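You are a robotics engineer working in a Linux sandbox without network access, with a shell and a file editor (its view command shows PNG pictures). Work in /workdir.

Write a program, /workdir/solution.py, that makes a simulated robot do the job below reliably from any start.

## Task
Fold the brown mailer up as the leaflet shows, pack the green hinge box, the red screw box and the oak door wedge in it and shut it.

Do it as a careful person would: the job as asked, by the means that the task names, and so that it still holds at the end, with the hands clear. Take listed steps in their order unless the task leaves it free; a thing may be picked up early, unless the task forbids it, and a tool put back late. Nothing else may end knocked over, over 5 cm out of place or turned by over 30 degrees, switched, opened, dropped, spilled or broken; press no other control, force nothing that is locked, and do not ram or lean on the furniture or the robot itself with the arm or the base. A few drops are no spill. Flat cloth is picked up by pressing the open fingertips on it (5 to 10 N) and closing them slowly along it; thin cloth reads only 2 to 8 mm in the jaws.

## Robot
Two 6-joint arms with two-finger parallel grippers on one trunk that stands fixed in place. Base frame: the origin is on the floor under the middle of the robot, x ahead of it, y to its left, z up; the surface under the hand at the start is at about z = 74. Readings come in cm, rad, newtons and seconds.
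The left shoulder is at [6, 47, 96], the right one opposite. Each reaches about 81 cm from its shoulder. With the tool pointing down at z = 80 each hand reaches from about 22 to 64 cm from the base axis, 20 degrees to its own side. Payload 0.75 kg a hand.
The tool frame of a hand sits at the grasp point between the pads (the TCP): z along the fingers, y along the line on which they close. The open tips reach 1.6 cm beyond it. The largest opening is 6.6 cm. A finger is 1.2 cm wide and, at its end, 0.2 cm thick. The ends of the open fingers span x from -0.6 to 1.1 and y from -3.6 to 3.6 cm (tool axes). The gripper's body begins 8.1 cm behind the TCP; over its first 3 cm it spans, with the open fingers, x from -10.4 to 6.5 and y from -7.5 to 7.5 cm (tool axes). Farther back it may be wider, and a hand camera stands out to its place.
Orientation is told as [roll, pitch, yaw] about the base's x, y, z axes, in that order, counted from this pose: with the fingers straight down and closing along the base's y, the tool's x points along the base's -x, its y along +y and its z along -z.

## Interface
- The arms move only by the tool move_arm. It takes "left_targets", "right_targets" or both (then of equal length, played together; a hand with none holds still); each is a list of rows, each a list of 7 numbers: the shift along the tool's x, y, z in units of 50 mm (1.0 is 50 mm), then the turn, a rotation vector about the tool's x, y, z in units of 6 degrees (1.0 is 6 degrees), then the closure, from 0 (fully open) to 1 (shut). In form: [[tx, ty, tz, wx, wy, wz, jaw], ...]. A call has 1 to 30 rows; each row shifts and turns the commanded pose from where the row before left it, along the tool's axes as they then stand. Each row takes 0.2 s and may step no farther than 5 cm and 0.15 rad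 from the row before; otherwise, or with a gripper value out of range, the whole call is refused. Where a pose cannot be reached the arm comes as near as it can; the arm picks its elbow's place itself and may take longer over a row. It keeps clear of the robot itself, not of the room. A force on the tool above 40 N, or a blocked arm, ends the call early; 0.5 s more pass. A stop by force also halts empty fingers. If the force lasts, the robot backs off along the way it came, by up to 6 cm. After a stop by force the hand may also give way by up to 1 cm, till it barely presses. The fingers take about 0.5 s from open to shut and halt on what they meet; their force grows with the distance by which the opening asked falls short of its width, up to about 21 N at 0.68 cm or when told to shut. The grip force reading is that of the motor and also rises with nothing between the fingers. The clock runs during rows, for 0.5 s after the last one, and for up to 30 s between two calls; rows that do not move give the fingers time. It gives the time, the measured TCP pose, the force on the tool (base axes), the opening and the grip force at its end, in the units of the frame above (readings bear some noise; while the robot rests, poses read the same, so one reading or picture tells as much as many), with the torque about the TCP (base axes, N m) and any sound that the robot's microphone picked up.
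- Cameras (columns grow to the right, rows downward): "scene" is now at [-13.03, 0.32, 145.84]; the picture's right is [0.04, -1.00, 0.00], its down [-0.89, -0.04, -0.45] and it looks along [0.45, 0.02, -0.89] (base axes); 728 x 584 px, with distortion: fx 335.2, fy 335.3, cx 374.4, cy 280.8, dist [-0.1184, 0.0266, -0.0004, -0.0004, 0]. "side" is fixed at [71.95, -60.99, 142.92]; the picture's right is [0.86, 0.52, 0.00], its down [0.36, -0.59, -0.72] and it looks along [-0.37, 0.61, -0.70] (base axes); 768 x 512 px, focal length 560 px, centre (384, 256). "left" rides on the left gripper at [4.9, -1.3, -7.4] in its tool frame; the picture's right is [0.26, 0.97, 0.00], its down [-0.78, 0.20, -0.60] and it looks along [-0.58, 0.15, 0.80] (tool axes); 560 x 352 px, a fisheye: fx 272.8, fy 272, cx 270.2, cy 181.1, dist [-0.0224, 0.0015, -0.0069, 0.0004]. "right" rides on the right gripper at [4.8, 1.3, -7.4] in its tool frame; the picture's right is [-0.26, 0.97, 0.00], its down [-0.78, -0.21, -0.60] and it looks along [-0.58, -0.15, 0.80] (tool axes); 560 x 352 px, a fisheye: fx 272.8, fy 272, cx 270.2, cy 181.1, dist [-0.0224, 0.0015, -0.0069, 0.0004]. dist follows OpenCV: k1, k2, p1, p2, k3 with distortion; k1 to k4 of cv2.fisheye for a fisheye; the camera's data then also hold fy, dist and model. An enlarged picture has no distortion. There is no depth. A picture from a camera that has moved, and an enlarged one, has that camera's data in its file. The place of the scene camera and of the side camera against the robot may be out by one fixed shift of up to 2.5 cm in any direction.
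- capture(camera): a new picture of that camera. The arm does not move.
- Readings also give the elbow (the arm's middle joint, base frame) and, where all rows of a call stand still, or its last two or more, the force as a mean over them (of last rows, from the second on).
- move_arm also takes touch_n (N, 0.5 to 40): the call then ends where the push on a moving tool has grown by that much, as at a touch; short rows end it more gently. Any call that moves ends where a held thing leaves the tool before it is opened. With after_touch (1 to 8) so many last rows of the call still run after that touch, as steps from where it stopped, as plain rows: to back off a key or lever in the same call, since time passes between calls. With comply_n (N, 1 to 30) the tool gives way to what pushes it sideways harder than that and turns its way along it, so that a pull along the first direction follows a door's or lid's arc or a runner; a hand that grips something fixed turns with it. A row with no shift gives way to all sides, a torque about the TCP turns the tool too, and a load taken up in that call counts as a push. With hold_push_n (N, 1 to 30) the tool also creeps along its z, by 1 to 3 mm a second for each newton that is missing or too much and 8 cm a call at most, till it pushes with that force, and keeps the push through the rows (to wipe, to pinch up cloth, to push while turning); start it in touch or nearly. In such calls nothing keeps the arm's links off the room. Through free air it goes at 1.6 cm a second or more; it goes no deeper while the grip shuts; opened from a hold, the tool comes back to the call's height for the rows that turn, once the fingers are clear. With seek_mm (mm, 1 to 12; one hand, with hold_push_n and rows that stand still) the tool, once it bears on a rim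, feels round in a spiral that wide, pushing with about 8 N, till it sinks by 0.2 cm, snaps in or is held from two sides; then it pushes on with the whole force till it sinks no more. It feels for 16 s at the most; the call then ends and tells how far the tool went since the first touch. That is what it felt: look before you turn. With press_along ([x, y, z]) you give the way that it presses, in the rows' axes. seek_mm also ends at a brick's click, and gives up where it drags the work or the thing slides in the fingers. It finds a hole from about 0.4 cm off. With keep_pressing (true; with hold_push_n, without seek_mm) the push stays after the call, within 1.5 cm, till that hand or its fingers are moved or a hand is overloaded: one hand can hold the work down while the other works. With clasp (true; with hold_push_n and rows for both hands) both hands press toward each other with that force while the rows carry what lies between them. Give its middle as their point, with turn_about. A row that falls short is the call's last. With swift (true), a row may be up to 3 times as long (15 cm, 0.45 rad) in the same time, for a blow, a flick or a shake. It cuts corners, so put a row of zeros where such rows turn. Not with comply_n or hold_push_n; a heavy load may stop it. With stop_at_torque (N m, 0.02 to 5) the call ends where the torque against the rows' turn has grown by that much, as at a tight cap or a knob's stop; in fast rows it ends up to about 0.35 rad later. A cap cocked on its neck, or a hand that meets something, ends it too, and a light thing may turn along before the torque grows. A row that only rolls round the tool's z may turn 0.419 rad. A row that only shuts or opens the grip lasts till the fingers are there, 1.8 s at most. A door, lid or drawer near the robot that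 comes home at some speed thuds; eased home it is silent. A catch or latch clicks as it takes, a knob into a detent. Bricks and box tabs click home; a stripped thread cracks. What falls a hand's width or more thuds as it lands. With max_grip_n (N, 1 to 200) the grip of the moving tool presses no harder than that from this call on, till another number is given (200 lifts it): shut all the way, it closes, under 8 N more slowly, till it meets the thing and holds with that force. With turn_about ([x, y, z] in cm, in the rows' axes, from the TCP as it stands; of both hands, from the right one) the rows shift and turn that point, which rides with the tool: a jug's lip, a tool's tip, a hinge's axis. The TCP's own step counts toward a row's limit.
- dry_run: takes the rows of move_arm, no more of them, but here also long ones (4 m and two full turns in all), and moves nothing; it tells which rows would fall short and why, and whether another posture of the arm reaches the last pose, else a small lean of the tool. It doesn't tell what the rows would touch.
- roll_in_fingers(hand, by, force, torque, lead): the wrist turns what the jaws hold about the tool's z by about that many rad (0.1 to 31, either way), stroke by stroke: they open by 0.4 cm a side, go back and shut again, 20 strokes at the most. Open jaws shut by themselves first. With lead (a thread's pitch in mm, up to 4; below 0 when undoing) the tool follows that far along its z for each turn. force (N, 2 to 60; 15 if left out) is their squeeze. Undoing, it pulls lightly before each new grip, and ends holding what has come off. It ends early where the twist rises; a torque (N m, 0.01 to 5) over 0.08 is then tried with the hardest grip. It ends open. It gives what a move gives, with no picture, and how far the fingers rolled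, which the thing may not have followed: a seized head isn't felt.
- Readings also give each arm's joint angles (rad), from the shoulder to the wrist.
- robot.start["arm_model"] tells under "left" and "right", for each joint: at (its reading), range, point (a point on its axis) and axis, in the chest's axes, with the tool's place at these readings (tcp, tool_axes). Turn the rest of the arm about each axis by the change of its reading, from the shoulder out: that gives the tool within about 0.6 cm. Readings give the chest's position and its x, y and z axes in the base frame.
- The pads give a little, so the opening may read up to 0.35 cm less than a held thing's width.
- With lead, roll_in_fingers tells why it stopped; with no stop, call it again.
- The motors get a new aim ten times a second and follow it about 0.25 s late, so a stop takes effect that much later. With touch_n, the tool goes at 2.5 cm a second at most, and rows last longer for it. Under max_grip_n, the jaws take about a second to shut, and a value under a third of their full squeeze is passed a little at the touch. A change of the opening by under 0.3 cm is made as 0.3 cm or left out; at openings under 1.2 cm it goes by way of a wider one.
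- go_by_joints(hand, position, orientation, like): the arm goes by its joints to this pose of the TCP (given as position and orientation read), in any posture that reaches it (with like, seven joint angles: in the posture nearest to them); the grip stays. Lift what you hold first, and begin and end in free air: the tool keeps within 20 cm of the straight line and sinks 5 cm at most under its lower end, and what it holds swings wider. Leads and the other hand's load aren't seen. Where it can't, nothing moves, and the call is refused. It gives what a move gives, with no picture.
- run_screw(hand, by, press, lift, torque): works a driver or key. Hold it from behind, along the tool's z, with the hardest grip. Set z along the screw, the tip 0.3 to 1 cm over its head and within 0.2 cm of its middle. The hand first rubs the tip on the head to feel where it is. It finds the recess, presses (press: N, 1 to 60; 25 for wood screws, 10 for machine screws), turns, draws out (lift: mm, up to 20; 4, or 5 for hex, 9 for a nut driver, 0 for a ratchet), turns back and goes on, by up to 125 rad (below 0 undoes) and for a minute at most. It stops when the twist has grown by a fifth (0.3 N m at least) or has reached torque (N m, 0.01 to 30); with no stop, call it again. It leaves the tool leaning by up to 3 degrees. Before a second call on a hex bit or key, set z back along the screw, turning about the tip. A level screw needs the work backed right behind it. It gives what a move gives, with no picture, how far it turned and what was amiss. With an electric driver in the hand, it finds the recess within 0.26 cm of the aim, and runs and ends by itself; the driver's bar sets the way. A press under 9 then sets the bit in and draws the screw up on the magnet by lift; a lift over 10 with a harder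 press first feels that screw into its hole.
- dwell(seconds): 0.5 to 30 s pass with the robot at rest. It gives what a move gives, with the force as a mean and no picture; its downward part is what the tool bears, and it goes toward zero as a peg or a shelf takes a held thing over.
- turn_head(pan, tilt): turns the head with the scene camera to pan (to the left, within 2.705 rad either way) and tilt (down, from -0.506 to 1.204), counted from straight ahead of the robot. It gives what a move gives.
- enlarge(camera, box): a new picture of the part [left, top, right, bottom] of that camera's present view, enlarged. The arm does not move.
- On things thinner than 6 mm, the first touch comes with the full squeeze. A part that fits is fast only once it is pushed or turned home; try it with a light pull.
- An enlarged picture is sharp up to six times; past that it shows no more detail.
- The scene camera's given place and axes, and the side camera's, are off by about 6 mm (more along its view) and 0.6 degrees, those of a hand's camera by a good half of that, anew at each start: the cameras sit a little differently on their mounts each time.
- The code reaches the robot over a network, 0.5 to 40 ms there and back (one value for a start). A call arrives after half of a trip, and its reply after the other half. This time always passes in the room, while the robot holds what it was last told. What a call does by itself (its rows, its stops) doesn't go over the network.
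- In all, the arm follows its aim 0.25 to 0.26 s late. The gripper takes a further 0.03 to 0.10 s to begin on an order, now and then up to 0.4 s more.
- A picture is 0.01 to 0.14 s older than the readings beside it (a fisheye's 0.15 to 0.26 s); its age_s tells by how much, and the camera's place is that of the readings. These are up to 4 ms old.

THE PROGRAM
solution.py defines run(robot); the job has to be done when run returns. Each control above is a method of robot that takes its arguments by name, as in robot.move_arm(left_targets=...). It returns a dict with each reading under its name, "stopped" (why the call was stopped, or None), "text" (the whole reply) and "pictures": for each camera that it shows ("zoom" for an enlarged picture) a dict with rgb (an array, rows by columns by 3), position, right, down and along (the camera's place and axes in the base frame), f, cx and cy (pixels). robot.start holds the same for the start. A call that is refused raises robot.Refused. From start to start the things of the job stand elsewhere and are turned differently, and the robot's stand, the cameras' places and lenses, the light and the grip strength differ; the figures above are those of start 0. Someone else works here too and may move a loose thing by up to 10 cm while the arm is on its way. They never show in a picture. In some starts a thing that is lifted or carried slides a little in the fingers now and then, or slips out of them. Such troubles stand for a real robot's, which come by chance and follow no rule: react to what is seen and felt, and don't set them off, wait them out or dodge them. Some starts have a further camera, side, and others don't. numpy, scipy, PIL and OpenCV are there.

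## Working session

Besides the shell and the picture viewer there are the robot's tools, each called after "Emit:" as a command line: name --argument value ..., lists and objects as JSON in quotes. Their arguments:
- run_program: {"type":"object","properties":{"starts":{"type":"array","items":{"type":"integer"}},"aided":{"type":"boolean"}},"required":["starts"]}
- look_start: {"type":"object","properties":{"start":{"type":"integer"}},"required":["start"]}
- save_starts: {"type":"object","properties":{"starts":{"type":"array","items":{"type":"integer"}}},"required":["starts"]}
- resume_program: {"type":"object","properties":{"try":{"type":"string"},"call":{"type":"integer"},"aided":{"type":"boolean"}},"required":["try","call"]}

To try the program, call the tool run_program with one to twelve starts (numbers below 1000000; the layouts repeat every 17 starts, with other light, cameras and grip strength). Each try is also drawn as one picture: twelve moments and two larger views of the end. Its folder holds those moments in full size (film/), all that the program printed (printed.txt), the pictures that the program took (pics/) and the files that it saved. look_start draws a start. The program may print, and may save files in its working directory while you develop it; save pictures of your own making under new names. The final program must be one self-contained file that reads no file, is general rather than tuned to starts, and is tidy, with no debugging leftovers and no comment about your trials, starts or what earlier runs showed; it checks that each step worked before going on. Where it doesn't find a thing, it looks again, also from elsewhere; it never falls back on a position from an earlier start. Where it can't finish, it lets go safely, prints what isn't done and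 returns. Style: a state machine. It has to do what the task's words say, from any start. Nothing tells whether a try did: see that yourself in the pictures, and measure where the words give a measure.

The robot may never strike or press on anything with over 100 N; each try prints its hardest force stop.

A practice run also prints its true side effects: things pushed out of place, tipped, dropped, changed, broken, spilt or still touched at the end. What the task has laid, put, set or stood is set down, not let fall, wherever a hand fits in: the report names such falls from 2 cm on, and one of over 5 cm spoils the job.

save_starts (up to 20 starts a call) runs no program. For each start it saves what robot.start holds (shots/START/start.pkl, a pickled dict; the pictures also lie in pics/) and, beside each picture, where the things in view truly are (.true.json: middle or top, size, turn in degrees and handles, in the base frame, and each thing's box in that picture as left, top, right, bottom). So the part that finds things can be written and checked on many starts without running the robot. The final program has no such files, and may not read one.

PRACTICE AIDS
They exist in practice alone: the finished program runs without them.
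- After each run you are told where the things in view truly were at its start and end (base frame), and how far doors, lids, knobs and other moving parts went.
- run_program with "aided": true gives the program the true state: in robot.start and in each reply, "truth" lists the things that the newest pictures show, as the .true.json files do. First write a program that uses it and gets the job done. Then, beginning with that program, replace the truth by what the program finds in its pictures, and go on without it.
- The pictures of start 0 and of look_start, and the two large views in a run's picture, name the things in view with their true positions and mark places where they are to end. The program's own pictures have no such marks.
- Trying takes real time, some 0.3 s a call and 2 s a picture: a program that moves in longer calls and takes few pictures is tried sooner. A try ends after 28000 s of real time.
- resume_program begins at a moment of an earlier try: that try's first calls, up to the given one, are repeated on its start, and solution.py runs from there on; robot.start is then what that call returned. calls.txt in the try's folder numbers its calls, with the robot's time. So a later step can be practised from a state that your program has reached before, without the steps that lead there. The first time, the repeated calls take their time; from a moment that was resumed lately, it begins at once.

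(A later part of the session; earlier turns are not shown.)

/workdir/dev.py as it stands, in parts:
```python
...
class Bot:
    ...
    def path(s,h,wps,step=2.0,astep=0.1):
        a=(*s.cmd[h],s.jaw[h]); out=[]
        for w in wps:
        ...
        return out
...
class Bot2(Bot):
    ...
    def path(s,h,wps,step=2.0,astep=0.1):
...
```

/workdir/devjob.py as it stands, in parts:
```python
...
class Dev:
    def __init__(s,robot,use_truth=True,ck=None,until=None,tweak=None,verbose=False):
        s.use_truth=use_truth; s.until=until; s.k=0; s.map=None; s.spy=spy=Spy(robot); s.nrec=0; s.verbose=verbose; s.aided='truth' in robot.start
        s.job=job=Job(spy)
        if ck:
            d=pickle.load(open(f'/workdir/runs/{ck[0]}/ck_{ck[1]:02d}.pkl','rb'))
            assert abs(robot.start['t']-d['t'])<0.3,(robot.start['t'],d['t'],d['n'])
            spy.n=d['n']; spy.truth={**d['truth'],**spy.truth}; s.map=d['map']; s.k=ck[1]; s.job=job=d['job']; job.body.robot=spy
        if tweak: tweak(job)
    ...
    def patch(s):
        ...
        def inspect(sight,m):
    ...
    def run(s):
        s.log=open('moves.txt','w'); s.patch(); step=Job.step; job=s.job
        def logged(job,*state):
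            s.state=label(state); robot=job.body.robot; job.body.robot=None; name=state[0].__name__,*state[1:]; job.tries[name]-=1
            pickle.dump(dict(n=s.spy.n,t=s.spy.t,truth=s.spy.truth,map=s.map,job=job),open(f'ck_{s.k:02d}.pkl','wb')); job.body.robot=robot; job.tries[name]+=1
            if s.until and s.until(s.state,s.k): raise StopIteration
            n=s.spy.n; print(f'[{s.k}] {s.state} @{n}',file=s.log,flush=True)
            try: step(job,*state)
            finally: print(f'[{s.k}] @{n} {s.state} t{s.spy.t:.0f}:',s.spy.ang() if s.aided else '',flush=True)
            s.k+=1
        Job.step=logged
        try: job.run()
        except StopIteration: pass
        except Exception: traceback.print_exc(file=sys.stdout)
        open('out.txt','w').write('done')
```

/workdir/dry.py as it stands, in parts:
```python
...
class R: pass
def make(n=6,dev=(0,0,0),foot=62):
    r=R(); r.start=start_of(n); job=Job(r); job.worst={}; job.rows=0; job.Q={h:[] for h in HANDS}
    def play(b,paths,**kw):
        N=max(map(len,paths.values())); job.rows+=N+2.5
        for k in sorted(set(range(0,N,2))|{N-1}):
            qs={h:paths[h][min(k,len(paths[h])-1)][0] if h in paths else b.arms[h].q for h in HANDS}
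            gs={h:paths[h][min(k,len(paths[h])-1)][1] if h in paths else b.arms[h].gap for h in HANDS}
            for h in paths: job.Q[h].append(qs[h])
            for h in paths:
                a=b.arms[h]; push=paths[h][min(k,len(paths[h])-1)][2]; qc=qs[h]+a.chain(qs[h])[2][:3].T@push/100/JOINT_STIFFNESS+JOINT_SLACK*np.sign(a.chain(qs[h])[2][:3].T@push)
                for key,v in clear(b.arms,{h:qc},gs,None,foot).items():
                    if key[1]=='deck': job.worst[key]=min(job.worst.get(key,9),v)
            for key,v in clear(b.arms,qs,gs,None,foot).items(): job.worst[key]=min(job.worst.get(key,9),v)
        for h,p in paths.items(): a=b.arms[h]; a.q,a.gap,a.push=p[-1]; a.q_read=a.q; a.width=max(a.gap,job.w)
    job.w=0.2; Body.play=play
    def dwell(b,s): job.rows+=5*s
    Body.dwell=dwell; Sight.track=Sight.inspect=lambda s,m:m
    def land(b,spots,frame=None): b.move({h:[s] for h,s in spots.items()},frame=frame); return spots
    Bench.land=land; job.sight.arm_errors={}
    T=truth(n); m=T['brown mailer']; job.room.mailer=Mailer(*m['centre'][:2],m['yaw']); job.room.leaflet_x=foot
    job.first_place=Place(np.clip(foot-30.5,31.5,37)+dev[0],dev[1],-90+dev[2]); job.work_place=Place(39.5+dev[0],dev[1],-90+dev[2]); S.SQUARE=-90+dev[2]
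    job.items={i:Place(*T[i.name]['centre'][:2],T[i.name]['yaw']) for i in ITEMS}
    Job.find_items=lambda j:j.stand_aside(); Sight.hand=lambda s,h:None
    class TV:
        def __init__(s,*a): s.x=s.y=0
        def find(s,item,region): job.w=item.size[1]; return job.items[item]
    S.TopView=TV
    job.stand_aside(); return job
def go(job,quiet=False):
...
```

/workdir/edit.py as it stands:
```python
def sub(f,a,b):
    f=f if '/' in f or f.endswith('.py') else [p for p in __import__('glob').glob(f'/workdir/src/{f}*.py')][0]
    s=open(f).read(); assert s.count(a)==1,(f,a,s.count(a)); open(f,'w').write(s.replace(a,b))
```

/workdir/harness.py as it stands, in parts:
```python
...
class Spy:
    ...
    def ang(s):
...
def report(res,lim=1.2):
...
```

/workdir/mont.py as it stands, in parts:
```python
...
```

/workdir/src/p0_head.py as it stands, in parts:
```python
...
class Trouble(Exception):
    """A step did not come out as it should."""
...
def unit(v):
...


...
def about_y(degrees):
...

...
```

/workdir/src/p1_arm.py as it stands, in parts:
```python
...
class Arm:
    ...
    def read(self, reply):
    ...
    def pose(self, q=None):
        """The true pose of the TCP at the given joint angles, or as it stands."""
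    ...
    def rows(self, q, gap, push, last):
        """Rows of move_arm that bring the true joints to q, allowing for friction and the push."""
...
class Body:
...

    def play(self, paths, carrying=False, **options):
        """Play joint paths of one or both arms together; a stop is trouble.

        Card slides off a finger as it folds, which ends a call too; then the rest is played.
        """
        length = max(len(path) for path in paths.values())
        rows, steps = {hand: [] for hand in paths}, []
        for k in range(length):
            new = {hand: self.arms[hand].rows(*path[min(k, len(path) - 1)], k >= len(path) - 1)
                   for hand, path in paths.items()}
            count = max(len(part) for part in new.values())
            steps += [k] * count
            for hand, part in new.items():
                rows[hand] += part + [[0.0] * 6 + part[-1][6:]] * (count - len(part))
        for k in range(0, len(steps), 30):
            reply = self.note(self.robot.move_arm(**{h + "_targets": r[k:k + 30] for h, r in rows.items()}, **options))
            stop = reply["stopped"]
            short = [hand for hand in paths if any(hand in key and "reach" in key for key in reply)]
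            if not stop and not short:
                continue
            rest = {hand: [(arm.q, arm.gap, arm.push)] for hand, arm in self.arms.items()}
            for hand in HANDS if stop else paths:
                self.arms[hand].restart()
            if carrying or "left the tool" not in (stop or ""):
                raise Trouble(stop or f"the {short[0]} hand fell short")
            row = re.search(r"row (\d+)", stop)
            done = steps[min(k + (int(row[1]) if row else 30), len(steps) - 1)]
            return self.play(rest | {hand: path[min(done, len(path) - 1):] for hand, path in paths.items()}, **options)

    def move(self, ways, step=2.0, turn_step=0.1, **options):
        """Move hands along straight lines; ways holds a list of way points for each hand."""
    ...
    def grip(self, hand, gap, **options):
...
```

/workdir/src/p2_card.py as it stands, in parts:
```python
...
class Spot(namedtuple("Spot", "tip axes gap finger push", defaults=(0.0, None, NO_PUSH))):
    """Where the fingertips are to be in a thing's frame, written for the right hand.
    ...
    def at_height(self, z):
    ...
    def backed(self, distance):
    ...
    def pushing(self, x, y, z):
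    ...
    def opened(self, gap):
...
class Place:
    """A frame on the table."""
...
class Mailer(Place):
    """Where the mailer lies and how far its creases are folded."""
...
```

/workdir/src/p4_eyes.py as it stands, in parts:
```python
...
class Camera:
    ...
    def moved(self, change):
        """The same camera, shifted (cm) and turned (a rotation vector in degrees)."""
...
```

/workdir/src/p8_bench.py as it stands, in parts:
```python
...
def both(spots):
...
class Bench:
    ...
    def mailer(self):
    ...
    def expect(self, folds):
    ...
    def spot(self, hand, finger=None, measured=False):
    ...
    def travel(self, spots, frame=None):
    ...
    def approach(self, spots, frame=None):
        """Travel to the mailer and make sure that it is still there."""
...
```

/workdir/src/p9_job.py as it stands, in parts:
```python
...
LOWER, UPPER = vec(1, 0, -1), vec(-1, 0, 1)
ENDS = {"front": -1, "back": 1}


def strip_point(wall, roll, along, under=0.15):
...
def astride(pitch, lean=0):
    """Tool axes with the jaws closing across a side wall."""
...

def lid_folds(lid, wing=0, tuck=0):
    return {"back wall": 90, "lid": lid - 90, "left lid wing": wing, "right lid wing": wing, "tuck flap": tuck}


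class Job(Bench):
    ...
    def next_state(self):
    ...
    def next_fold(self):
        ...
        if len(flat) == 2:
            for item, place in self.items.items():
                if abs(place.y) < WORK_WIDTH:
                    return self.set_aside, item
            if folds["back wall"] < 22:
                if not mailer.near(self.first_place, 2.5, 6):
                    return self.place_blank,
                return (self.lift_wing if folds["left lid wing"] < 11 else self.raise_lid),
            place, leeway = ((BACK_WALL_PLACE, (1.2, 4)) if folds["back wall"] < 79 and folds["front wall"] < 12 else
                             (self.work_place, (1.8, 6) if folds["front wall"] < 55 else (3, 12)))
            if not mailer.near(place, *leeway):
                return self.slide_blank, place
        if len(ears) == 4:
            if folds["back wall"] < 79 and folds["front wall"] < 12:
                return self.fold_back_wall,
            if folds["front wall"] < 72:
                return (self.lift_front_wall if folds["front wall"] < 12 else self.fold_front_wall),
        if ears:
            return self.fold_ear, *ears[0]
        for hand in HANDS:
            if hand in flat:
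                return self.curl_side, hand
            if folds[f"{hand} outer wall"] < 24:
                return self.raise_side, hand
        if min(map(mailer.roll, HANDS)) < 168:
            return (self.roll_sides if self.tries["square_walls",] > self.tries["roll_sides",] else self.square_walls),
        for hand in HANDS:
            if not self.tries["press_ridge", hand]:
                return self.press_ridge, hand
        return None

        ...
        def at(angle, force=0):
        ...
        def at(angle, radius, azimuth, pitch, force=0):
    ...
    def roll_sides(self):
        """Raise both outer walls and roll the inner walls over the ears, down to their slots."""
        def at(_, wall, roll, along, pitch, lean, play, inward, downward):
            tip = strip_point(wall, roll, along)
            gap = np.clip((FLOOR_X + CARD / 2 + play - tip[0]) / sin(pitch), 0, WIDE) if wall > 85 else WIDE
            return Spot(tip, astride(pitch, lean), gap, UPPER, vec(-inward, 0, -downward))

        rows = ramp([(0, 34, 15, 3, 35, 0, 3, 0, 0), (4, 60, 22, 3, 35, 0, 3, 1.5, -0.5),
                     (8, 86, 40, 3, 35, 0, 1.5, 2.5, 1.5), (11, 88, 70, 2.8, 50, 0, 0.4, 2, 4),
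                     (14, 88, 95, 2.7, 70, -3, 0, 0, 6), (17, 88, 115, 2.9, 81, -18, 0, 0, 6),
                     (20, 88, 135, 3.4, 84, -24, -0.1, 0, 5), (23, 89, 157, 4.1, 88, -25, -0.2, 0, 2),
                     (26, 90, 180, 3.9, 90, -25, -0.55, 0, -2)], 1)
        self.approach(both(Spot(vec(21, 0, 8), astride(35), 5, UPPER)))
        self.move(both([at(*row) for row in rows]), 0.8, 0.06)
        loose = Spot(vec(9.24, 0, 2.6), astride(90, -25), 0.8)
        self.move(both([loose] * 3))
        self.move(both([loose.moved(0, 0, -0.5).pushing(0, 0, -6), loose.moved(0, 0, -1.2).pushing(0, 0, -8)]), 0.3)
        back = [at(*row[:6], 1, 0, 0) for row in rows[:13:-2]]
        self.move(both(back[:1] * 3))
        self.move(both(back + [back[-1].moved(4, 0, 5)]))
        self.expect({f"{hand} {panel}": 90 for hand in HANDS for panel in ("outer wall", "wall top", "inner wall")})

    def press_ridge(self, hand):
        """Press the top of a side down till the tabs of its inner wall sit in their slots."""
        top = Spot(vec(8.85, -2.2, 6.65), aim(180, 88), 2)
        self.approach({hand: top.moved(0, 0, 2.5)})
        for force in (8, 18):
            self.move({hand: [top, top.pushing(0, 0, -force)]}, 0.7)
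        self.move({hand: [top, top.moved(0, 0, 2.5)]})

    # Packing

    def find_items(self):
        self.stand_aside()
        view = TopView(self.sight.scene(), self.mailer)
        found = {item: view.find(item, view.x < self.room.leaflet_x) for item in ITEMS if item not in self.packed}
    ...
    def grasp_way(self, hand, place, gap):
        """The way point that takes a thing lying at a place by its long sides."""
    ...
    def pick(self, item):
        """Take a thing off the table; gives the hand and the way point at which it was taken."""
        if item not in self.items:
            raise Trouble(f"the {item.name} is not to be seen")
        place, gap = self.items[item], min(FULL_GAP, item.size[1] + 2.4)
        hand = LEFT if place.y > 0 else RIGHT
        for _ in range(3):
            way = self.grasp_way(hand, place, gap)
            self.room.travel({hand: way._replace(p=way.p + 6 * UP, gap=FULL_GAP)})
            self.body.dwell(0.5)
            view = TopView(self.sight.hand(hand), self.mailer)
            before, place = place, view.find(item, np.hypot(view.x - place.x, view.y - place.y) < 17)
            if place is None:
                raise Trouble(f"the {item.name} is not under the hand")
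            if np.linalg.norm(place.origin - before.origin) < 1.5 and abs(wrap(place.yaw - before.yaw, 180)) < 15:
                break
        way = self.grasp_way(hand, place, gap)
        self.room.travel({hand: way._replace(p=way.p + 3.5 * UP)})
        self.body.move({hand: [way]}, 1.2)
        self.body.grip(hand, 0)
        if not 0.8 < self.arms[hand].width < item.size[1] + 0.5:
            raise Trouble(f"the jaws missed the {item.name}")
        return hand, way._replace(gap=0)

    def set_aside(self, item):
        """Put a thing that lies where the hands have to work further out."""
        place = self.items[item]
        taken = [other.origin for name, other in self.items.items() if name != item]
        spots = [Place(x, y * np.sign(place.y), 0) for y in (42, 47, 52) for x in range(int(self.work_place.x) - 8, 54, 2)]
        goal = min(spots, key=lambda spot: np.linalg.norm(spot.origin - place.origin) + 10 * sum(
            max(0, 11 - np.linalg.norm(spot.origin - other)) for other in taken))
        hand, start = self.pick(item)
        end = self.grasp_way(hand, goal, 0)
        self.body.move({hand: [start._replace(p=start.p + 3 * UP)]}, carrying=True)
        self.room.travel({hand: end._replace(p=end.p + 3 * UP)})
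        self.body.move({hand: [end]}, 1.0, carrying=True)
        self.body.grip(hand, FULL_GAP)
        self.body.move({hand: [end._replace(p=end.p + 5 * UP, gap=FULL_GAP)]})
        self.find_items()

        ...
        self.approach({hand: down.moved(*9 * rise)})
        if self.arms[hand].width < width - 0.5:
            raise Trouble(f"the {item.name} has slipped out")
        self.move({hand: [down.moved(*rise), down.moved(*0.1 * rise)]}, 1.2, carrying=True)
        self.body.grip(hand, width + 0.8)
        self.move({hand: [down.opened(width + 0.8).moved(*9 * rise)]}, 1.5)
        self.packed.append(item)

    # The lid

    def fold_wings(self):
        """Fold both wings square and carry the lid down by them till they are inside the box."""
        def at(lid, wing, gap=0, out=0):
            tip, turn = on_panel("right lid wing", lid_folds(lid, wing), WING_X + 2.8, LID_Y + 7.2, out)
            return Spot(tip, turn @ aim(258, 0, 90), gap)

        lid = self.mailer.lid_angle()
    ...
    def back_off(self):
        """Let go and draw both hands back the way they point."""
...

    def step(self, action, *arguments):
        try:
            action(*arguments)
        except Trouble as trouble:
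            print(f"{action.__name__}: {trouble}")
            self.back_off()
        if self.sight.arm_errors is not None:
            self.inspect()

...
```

Emit:
resume_program --try "070_start6" --call 418 --aided true

```text
start 6: the program ran to its end; ended at 965 s after 152 calls; force stops 0; side effects: none; picture: runs/072_start6/film.png
truly, at the start (base frame, cm): brown mailer middle [32.4, -5.9, 74.1], turned -98.0 degrees; green hinge box middle [24.9, 40.8, 74.9], turned -17.0 degrees; brown mailer inside top [32.8, -5.9, 74.3], turned -98.0 degrees; red screw box middle [28.6, -34.8, 74.9], turned -167.0 degrees; oak door wedge middle [42.0, -30.8, 74.9], turned 155.0 degrees; brown mailer right back ear middle [39.4, -18.7, 74.1], turned to 0.0 degrees (shut 90.0, open 0.0); brown mailer right lid wing middle [48.3, -18.9, 74.1], turned to 0.0 degrees (shut 90.0, open 0.0); brown mailer right wall top middle [30.2, -22.0, 74.1], turned to 0.0 degrees (shut 90.0, open 0.0); brown mailer left outer wall middle [34.1, 6.7, 74.1], turned to -0.0 degrees (shut 90.0, open 0.0); brown mailer right inner wall middle [29.7, -25.4, 74.1], turned to 0.0 degrees (shut 90.0, open 0.0); brown mailer left wall top middle [34.6, 10.2, 74.1], turned to 0.0 degrees (shut 90.0, open 0.0); brown mailer right outer wall middle [30.7, -18.5, 74.1], turned to -0.0 degrees (shut 90.0, open 0.0); brown mailer left inner wall middle [35.0, 13.6, 74.1], turned to 0.0 degrees (shut 90.0, open 0.0); brown mailer left back ear middle [42.6, 4.6, 74.1], turned to 0.0 degrees (shut 90.0, open 0.0); brown mailer left front ear middle [25.4, 6.9, 74.1], turned to -0.0 degrees (shut 90.0, open 0.0); brown mailer back wall middle [41.1, -7.1, 74.1], turned to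 -0.0 degrees (shut 90.0, open 0.0)
truly, at the end (base frame, cm): brown mailer middle [36.0, -1.5, 74.1], turned -91.0 degrees; green hinge box middle [36.5, 3.3, 75.2], turned 180.0 degrees; red screw box middle [36.9, -2.1, 75.2], turned 0.0 degrees; oak door wedge middle [36.9, -6.6, 75.2], turned -1.0 degrees; brown mailer right wall top middle [35.9, -10.8, 80.5], turned to 90.2 degrees (shut 90.0, open 0.0); brown mailer right front ear middle [32.7, -10.7, 77.2], turned to 89.5 degrees (shut 90.0, open 0.0); brown mailer right outer wall middle [35.9, -11.1, 77.3], turned to 89.6 degrees (shut 90.0, open 0.0); brown mailer right inner wall middle [35.9, -10.4, 77.3], turned to 90.2 degrees (shut 90.0, open 0.0); brown mailer right lid wing middle [36.0, -10.0, 77.9], turned to 87.9 degrees (shut 90.0, open 0.0); brown mailer left wall top middle [36.2, 7.8, 80.5], turned to 86.5 degrees (shut 90.0, open 0.0); brown mailer right back ear middle [39.0, -10.8, 77.1], turned to 89.5 degrees (shut 90.0, open 0.0); brown mailer left front ear middle [33.0, 7.8, 77.2], turned to 89.5 degrees (shut 90.0, open 0.0); brown mailer left outer wall middle [36.2, 8.1, 77.3], turned to 89.6 degrees (shut 90.0, open 0.0); brown mailer left inner wall middle [36.2, 7.4, 77.4], turned to 92.9 degrees (shut 90.0, open 0.0); brown mailer left lid wing middle [36.3, 7.0, 77.9], turned to 89.0 degrees (shut 90.0, open 0.0)
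truly, parts that move: brown mailer right back ear turns from 90 (shut) to 0 (open) degrees: 0 at the start, 0 to 92.1 on the way, 89.5 at the end; brown mailer right lid wing turns from 90 (shut) to 0 (open) degrees: 0 at the start, 0 to 91.6 on the way, 87.9 at the end; brown mailer right wall top turns from 90 (shut) to 0 (open) degrees: 0 at the start, 0 to 90.2 on the way, 90.2 at the end; brown mailer left outer wall turns from 90 (shut) to 0 (open) degrees: -0 at the start, -0 to 90.4 on the way, 89.6 at the end; brown mailer right inner wall turns from 90 (shut) to 0 (open) degrees: 0 at the start, 0 to 107.8 on the way, 90.2 at the end; brown mailer left wall top turns from 90 (shut) to 0 (open) degrees: 0 at the start, -0.4 to 93.4 on the way, 86.5 at the end; brown mailer right outer wall turns from 90 (shut) to 0 (open) degrees: -0 at the start, -0 to 90.4 on the way, 89.6 at the end; brown mailer left inner wall turns from 90 (shut) to 0 (open) degrees: 0 at the start, 0 to 100.1 on the way, 92.9 at the end
   * 424 heard click, click
   * 425 heard click, click
[22] @418 roll_sides t737: B~88 F~90 lI=97 lT=82 lW=16 lid~-7 rI=97 rT=82 |[40.4, 0.3, 74.1] -91 t0
[23] @431 press_ridge left t746: B~89 F~90 lI=93 lT=86 lW=16 lid~-9 rI=97 rT=82 |[40.5, 0.2, 74.1] -91 t0
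[24] @441 press_ridge right t755: B~90 F~90 lI=93 lT=86 lW=16 lid~-9 |[40.5, 0.3, 74.1] -91 t0
  item green hinge box [ 0.11 -0.11 -0.01]
[25] @451 pack green hinge box t786: B~90 F~90 lI=93 lT=86 lW=16 lid~-9 |[40.6, 0.1, 74.1] -91 t0
  item oak door wedge [ 0.04 -0.08  0.99]
[26] @470 pack oak door wedge t819: B~90 F~90 lI=93 lT=86 lW=16 lid~-9 |[40.6, 0.1, 74.1] -91 t0
  item red screw box [-0.19 -0.01  0.99]
[27] @490 pack red screw box t849: B~90 F~90 lI=93 lT=86 lW=16 lid~-9 |[40.6, 0.1, 74.1] -91 t0
[28] @509 fold_wings t882: B~90 F~90 lI=93 lT=86 lW=88 lid~43 rW=88 |[35.9, -1.7, 74.1] -91 t0
[29] @525 crease_tuck_flap t916: B~91 F~90 TK~45 lI=93 lT=86 lW=88 lid~43 rW=88 |[36.0, -1.6, 74.1] -91 t0
[30] @542 tuck_in t938: B~91 F~90 TK~103 lI=93 lT=86 lW=89 lid~71 rW=89 |[36.0, -1.6, 74.1] -91 t0
[31] @556 press_lid t960: B~91 F~89 TK~88 lI=93 lT=86 lW=89 lid~92 rW=88 |[36.0, -1.5, 74.1] -91 t0
```

```bash
cd /workdir; head -14 runs/072_start6/moves.txt | cut -c1-230
```

```text
[22] roll_sides @418
    422 l[7.5  0.   3.08]<[8.75 0.   2.56] F[ 5. -3.  3.] w2.03 r[ 8.64 -0.02  3.01]<[8.75 0.   2.56] F[ 4. -2.  2.] w1.22 B~88 F=91 lI=69 lT=93 lW~16 lid~-7 rI=105 rT=70 |[41.1, 0.9, 74.2] -91 t0
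    423 l[8.82 0.02 3.07]<[9.24 0.   2.6 ] F[-3.  2.  6.] w1.42 r[ 9.31 -0.02  3.03]<[9.24 0.   2.6 ] F[-5.  4.  4.] w0.84 B~88 F=91 lI=98 lT=73 lW~16 lid~-7 rI=108 rT=72 |[41.1, 0.9, 74.1] -91 t0
    424 l[9.07 0.15 2.22]<[9.24 0.   1.4 ] F[ 1. -1. 21.] w0.90 r[9.43 0.08 3.01]<[9.24 0.   1.4 ] F[ 3. -4. 29.] w0.84 B~88 F=91 lI=100 lT=80 lW~16 lid~-7 rI=104 rT=76 |[41.1, 0.9, 74.1] -91 t0
    425 l[ 8.66 -0.07  2.35]<[8.75 0.   2.56] F[-7.  3. -4.] w2.00 r[ 8.77 -0.19  2.35]<[8.75 0.   2.56] F[-6.  2. -3.] w2.03 B~88 F=90 lI=98 lT=82 lW~16 lid~-7 rI=98 rT=82 |[40.6, 0.6, 75.5] -91 t0
    426 l[11.02  0.01 11.61]<[10.61  0.   11.94] F[-3.  4. -1.] w4.26 r[10.55 -0.04 11.68]<[10.61  0.   11.94] F[-4.  5. -2.] w4.32 B~88 F~90 lI=97 lT=82 lW=16 lid~-7 rI=97 rT=82 |[40.4, 0.3, 74.1] -91 t0
[23] press_ridge left @431
    434 l[ 9.08 -1.93  6.62]<[ 8.85 -2.2   6.65] F[ 0.  1. 16.] w2.06 B=89 F=90 lI=95 lT=84 lW=16 lid=-9 rI~97 rT~82 |[40.4, 0.3, 74.1] -91 t0
    435 l[ 9.08 -1.93  6.62]<[ 8.85 -2.2   6.65] F[ 0.  3. 25.] w2.06 B=89 F=90 lI=93 lT=86 lW=16 lid=-9 rI~97 rT~82 |[40.4, 0.3, 74.2] -91 t0
    436 l[ 9.26 -2.17  8.69]<[ 8.85 -2.2   9.15] F[-1.  0. -3.] w2.06 B=89 F=90 lI=93 lT=86 lW=16 lid=-9 rI~97 rT~82 |[40.5, 0.2, 74.1] -91 t0
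[24] press_ridge right @441
    444 r[ 8.58 -2.14  6.74]<[ 8.85 -2.2   6.65] F[-3. -1. 17.] w2.03 B=89 F=90 lI~93 lT=86 lW~16 lid=-9 rI=92 rT=88 |[40.5, 0.2, 74.1] -91 t0
    445 r[ 8.85 -2.14  6.73]<[ 8.85 -2.2   6.65] F[ 1. -0. 27.] w2.00 B=90 F=90 lI~93 lT=86 lW~16 lid=-9 |[40.5, 0.3, 74.2] -91 t0
    446 r[ 8.74 -2.11  8.83]<[ 8.85 -2.2   9.15] F[ 0.  0. -4.] w2.00 B=90 F=90 lI~93 lT~86 lW=16 lid=-9 |[40.5, 0.3, 74.1] -91 t0
```

```bash
cd /workdir; ls runs/072_start6/film | tail -4; python3 mont.py v/a.png 2 760 $(ls runs/072_start6/film/* | tail -2)
```

```text
08_871s.png
09_920s.png
10_920s.png
11_965s.png
```

View /workdir/runs/072_start6/film.png

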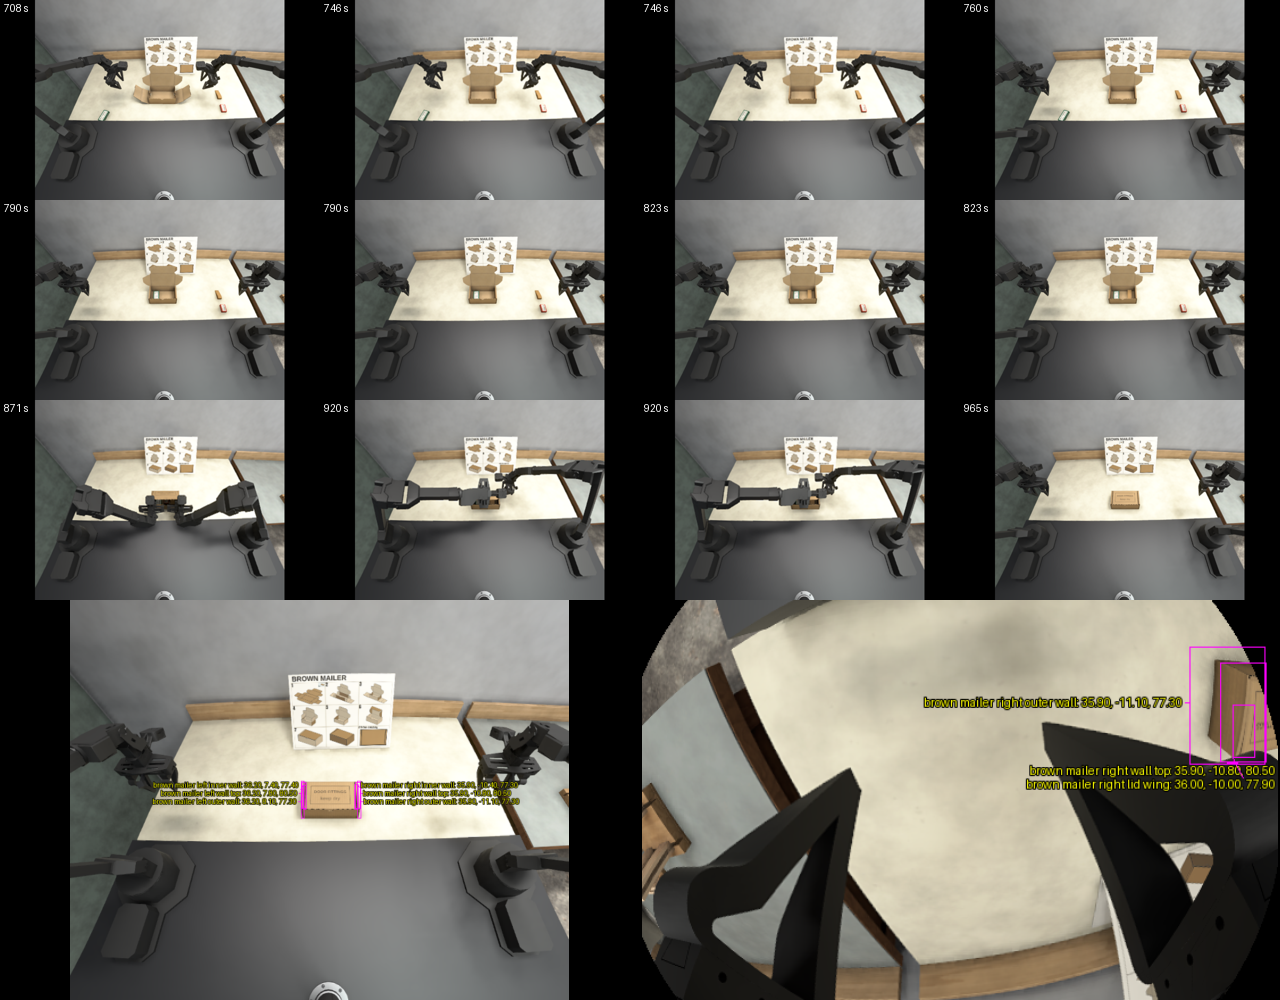

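```bash
cd /workdir; python3 - <<'E'
from edit import sub
s=open('src/p9_job.py').read()
a=s.index("        self.move(both([at(*row) for row in rows]), 0.8, 0.06)\n        loose"); b=s.index("    def press_ridge(self, hand):")
s=s[:a]+'''        self.move(both([at(*row) for row in rows]), 0.8, 0.06)
        self.seat_tabs()
        back = [at(*row[:6], 1, 0, 0) for row in rows[:13:-2]]
        self.move(both(back + [back[-1].moved(4, 0, 5)]))
        self.expect({f"{hand} {panel}": 90 for hand in HANDS for panel in ("outer wall", "wall top", "inner wall")})

    def seat_tabs(self):
        """Pinch the sides till the tabs are over their slots, then stroke the inner walls down."""
        self.move(both([SIDE_PINCH.pushing(0, 0, 2)] * 6))
        loose = SIDE_PINCH.opened(0.8)
        self.move(both([loose] * 3))
        self.move(both([loose.moved(0, 0, -0.4).pushing(0, 0, -6), loose.moved(0, 0, -0.9).pushing(0, 0, -8)]), 0.3)
        self.move(both([SIDE_PINCH.moved(0, 0, -0.9).opened(2)] * 4))

    def pinch_sides(self):
        """Seat the tabs of inner walls that stand but have not clicked."""
        self.approach(both(SIDE_PINCH.opened(3.5).backed(6.5)))
        self.move(both([SIDE_PINCH.opened(3.5)]))
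        self.seat_tabs()
        self.move(both([SIDE_PINCH.opened(3.5), SIDE_PINCH.opened(3.5).backed(7)]))

'''+s[b:]
s=s.replace('''        for hand in HANDS:
            if not self.tries["press_ridge", hand]:
                return self.press_ridge, hand
        return None
''','''        for hand in HANDS:
            if self.tries["press_ridge", hand] <= self.tries["pinch_sides",]:
                return self.press_ridge, hand
        return (self.pinch_sides,) if self.body.clicks < TABS and self.tries["pinch_sides",] < 3 else None
''')
s=s.replace('''ENDS = {"front": -1, "back": 1}
''','''ENDS = {"front": -1, "back": 1}
TABS = 4
''')
s=s.replace('''def lid_folds(''','''SIDE_PINCH = Spot(vec(9.24, 0, 2.6), astride(90, -25), 0.43)


def lid_folds(''')
a=s.index("    def step(self, action")
s=s[:a]+'''    def attempt(self, action, *arguments):
        """Do a step and tell whether it went through; if not, the hands let go."""
        try:
            action(*arguments)
            return True
        except Trouble as trouble:
            print(f"{action.__name__}: {trouble}")
            self.back_off()
            return False

    def step(self, *state):
        """Do a state's step and look at what came of it; tells whether the mailer was seen."""
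        self.attempt(*state)
        return self.sight.arm_errors is None or any(self.attempt(self.inspect) for _ in range(4))

    def run(self):
        while state := self.next_state():
            name = state[0].__name__, *state[1:]
            self.tries[name] += 1
            if self.tries[name] > 5 or not self.step(*state):
                print("Not done:", name)
                break
        self.attempt(self.stand_aside)
'''
# packing: lower in steps, put the thing back on trouble
a=s.index("    def set_aside(self, item):"); b=s.index("    # The lid")
s=s[:a]+'''    def set_down(self, hand, way, above):
        """Lower what a hand holds from above a way point till it rests on something, and let go."""
        arm, up = self.arms[hand], unit(above)
        for height in (2.4, 1.5, 0.7, 0.1):
            goal = way._replace(p=way.p + height * up)
            self.body.move({hand: [goal]}, 1.2)
            if arm.width < LEAST_WIDTH:
                raise Trouble("the thing has slipped out")
            if (arm.pose()[0] - goal.p) @ up > 0.55:
                break
        gap = min(FULL_GAP, arm.width + 0.8)
        self.body.grip(hand, gap)
        self.body.move({hand: [way._replace(p=way.p + above, gap=gap)]}, 1.5)

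    def carry(self, item, deliver):
        """Pick a thing up and deliver it; where that fails, it is put back."""
        hand, start = self.pick(item)
        try:
            self.body.move({hand: [start._replace(p=start.p + 3 * UP)]})
            deliver(hand)
        except Trouble:
            if self.arms[hand].width > LEAST_WIDTH and self.arms[hand].gap == 0:
                self.room.travel({hand: start._replace(p=start.p + 3 * UP)})
                self.set_down(hand, start, 5 * UP)
            raise

    def set_aside(self, item):
        """Put a thing that lies where the hands have to work further out."""
        def deliver(hand):
            end = self.grasp_way(hand, goal, 0)
            self.room.travel({hand: end._replace(p=end.p + 3 * UP)})
            self.set_down(hand, end, 5 * UP)

        place = self.items[item]
        taken = [other.origin for name, other in self.items.items() if name != item]
        spots = [Place(x, y * np.sign(place.y), 0) for y in (42, 47, 52) for x in range(int(self.work_place.x) - 8, 54, 2)]
        goal = min(spots, key=lambda spot: np.linalg.norm(spot.origin - place.origin) + 10 * sum(
            max(0, 11 - np.linalg.norm(spot.origin - other)) for other in taken))
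        self.carry(item, deliver)
        self.find_items()

    def pack(self, item):
        """Lay a thing on the floor of the box."""
        def deliver(hand):
            x = item.slot * SIGN[hand]
            tilt = -12 * np.sign(x) * (abs(x) > 2)
            down = Spot(vec(x, 0.4, CARD + 0.45 + self.arms[hand].width / 2 * sin(abs(tilt))), about_y(tilt) @ aim(-90, 106))
            above = down.moved(*about_y(tilt) @ UP * 9)
            way = self.mailer.way(self.spot(hand).at_height(above.tip[2]), hand)
            self.body.move({hand: [way]})
            self.approach({hand: above})
            way = self.mailer.way(down, hand)
            self.set_down(hand, way, self.mailer.way(above, hand).p - way.p)

        self.find_items()
        self.carry(item, deliver)
        self.packed.append(item)

'''+s[b:]
s=s.replace("if not 0.8 < self.arms[hand].width < item.size[1] + 0.5:","if not LEAST_WIDTH < self.arms[hand].width < item.size[1] + 0.5:")
s=s.replace("TABS = 4\n","TABS = 4\nLEAST_WIDTH = 0.8               # jaws that shut further than this hold none of the things\n")
open('src/p9_job.py','w').write(s)
sub('p1','''    def play(self, paths, carrying=False, **options):''','''    def play(self, paths, **options):''')
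sub('p1','''            if carrying or "left the tool" not in (stop or ""):''','''            if "left the tool" not in (stop or ""):''')
sub('devjob.py',"            try: step(job,*state)\n            finally: print(f'[{s.k}] @{n} {s.state} t{s.spy.t:.0f}:',s.spy.ang() if s.aided else '',flush=True)\n            s.k+=1","            try: ok=step(job,*state)\n            finally: print(f'[{s.k}] @{n} {s.state} t{s.spy.t:.0f}:',s.spy.ang() if s.aided else '',flush=True)\n            s.k+=1; return ok")
sub('devjob.py',"        s.log=open('moves.txt','w'); s.patch()","        out=sys.stdout\n        if s.quiet: sys.stdout=open('log.txt','w')\n        s.log=open('moves.txt','w'); s.patch()")
sub('devjob.py',"        open('out.txt','w').write('done')","        sys.stdout.flush(); sys.stdout=out; open('out.txt','w').write('done')")
sub('devjob.py',"tweak=None,verbose=False):\n","tweak=None,verbose=False,quiet=False):\n        s.quiet=quiet\n")
E
grep -n carrying src/*.py; sed -i 's/job.w=item.size\[1\]; return job.items\[item\]/job.w=item.size[1]; return job.items[item]/; s/job.w=0.2; Body.play=play/job.w=0.2; Body.play=play; job.body.clicks=4/' dry.py; python3 dry.py 6 | tail -14
python3 - <<'E'
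from dry import *
job=make(); job.room.mailer=Mailer(40.5,0.3,-91,{**{f'{h} {p}':90 for h in HANDS for p in('outer wall','wall top','inner wall','front ear','back ear')},'front wall':90,'back wall':88,'lid':-8})
job.inspect(); job.worst={}; job.pinch_sides(); print(report(job.worst))
E
```

```text
raise_side left 29s cpu0.7 q4min 0.66  
curl_side right 23s cpu0.7 q4min 0.59  
raise_side right 29s cpu0.7 q4min 0.72  
square_walls 46s cpu1.5 q4min 0.44 l.finger/right arm=0.6 
roll_sides 28s cpu1.0 q4min 0.57  
press_ridge left 8s cpu0.3 q4min 0.97  
press_ridge right 8s cpu0.3 q4min 0.97  
pack green hinge box 29s cpu1.6 q4min 0.67  
pack oak door wedge 29s cpu1.4 q4min 0.78  
pack red screw box 28s cpu1.5 q4min 0.78  
fold_wings 29s cpu0.9 q4min 0.80  
crease_tuck_flap 31s cpu0.7 q4min 0.73  
tuck_in 20s cpu0.7 q4min 0.73  
press_lid 23s cpu0.6 q4min 0.73  
```

```bash
cd /workdir
cat > solution.py <<'E'
import sys; sys.path.insert(0,'/workdir')
from devjob import *
def run(robot): Dev(robot,quiet=True,until=lambda l,k:k>48).run()
E
```

```text
(no output)
```

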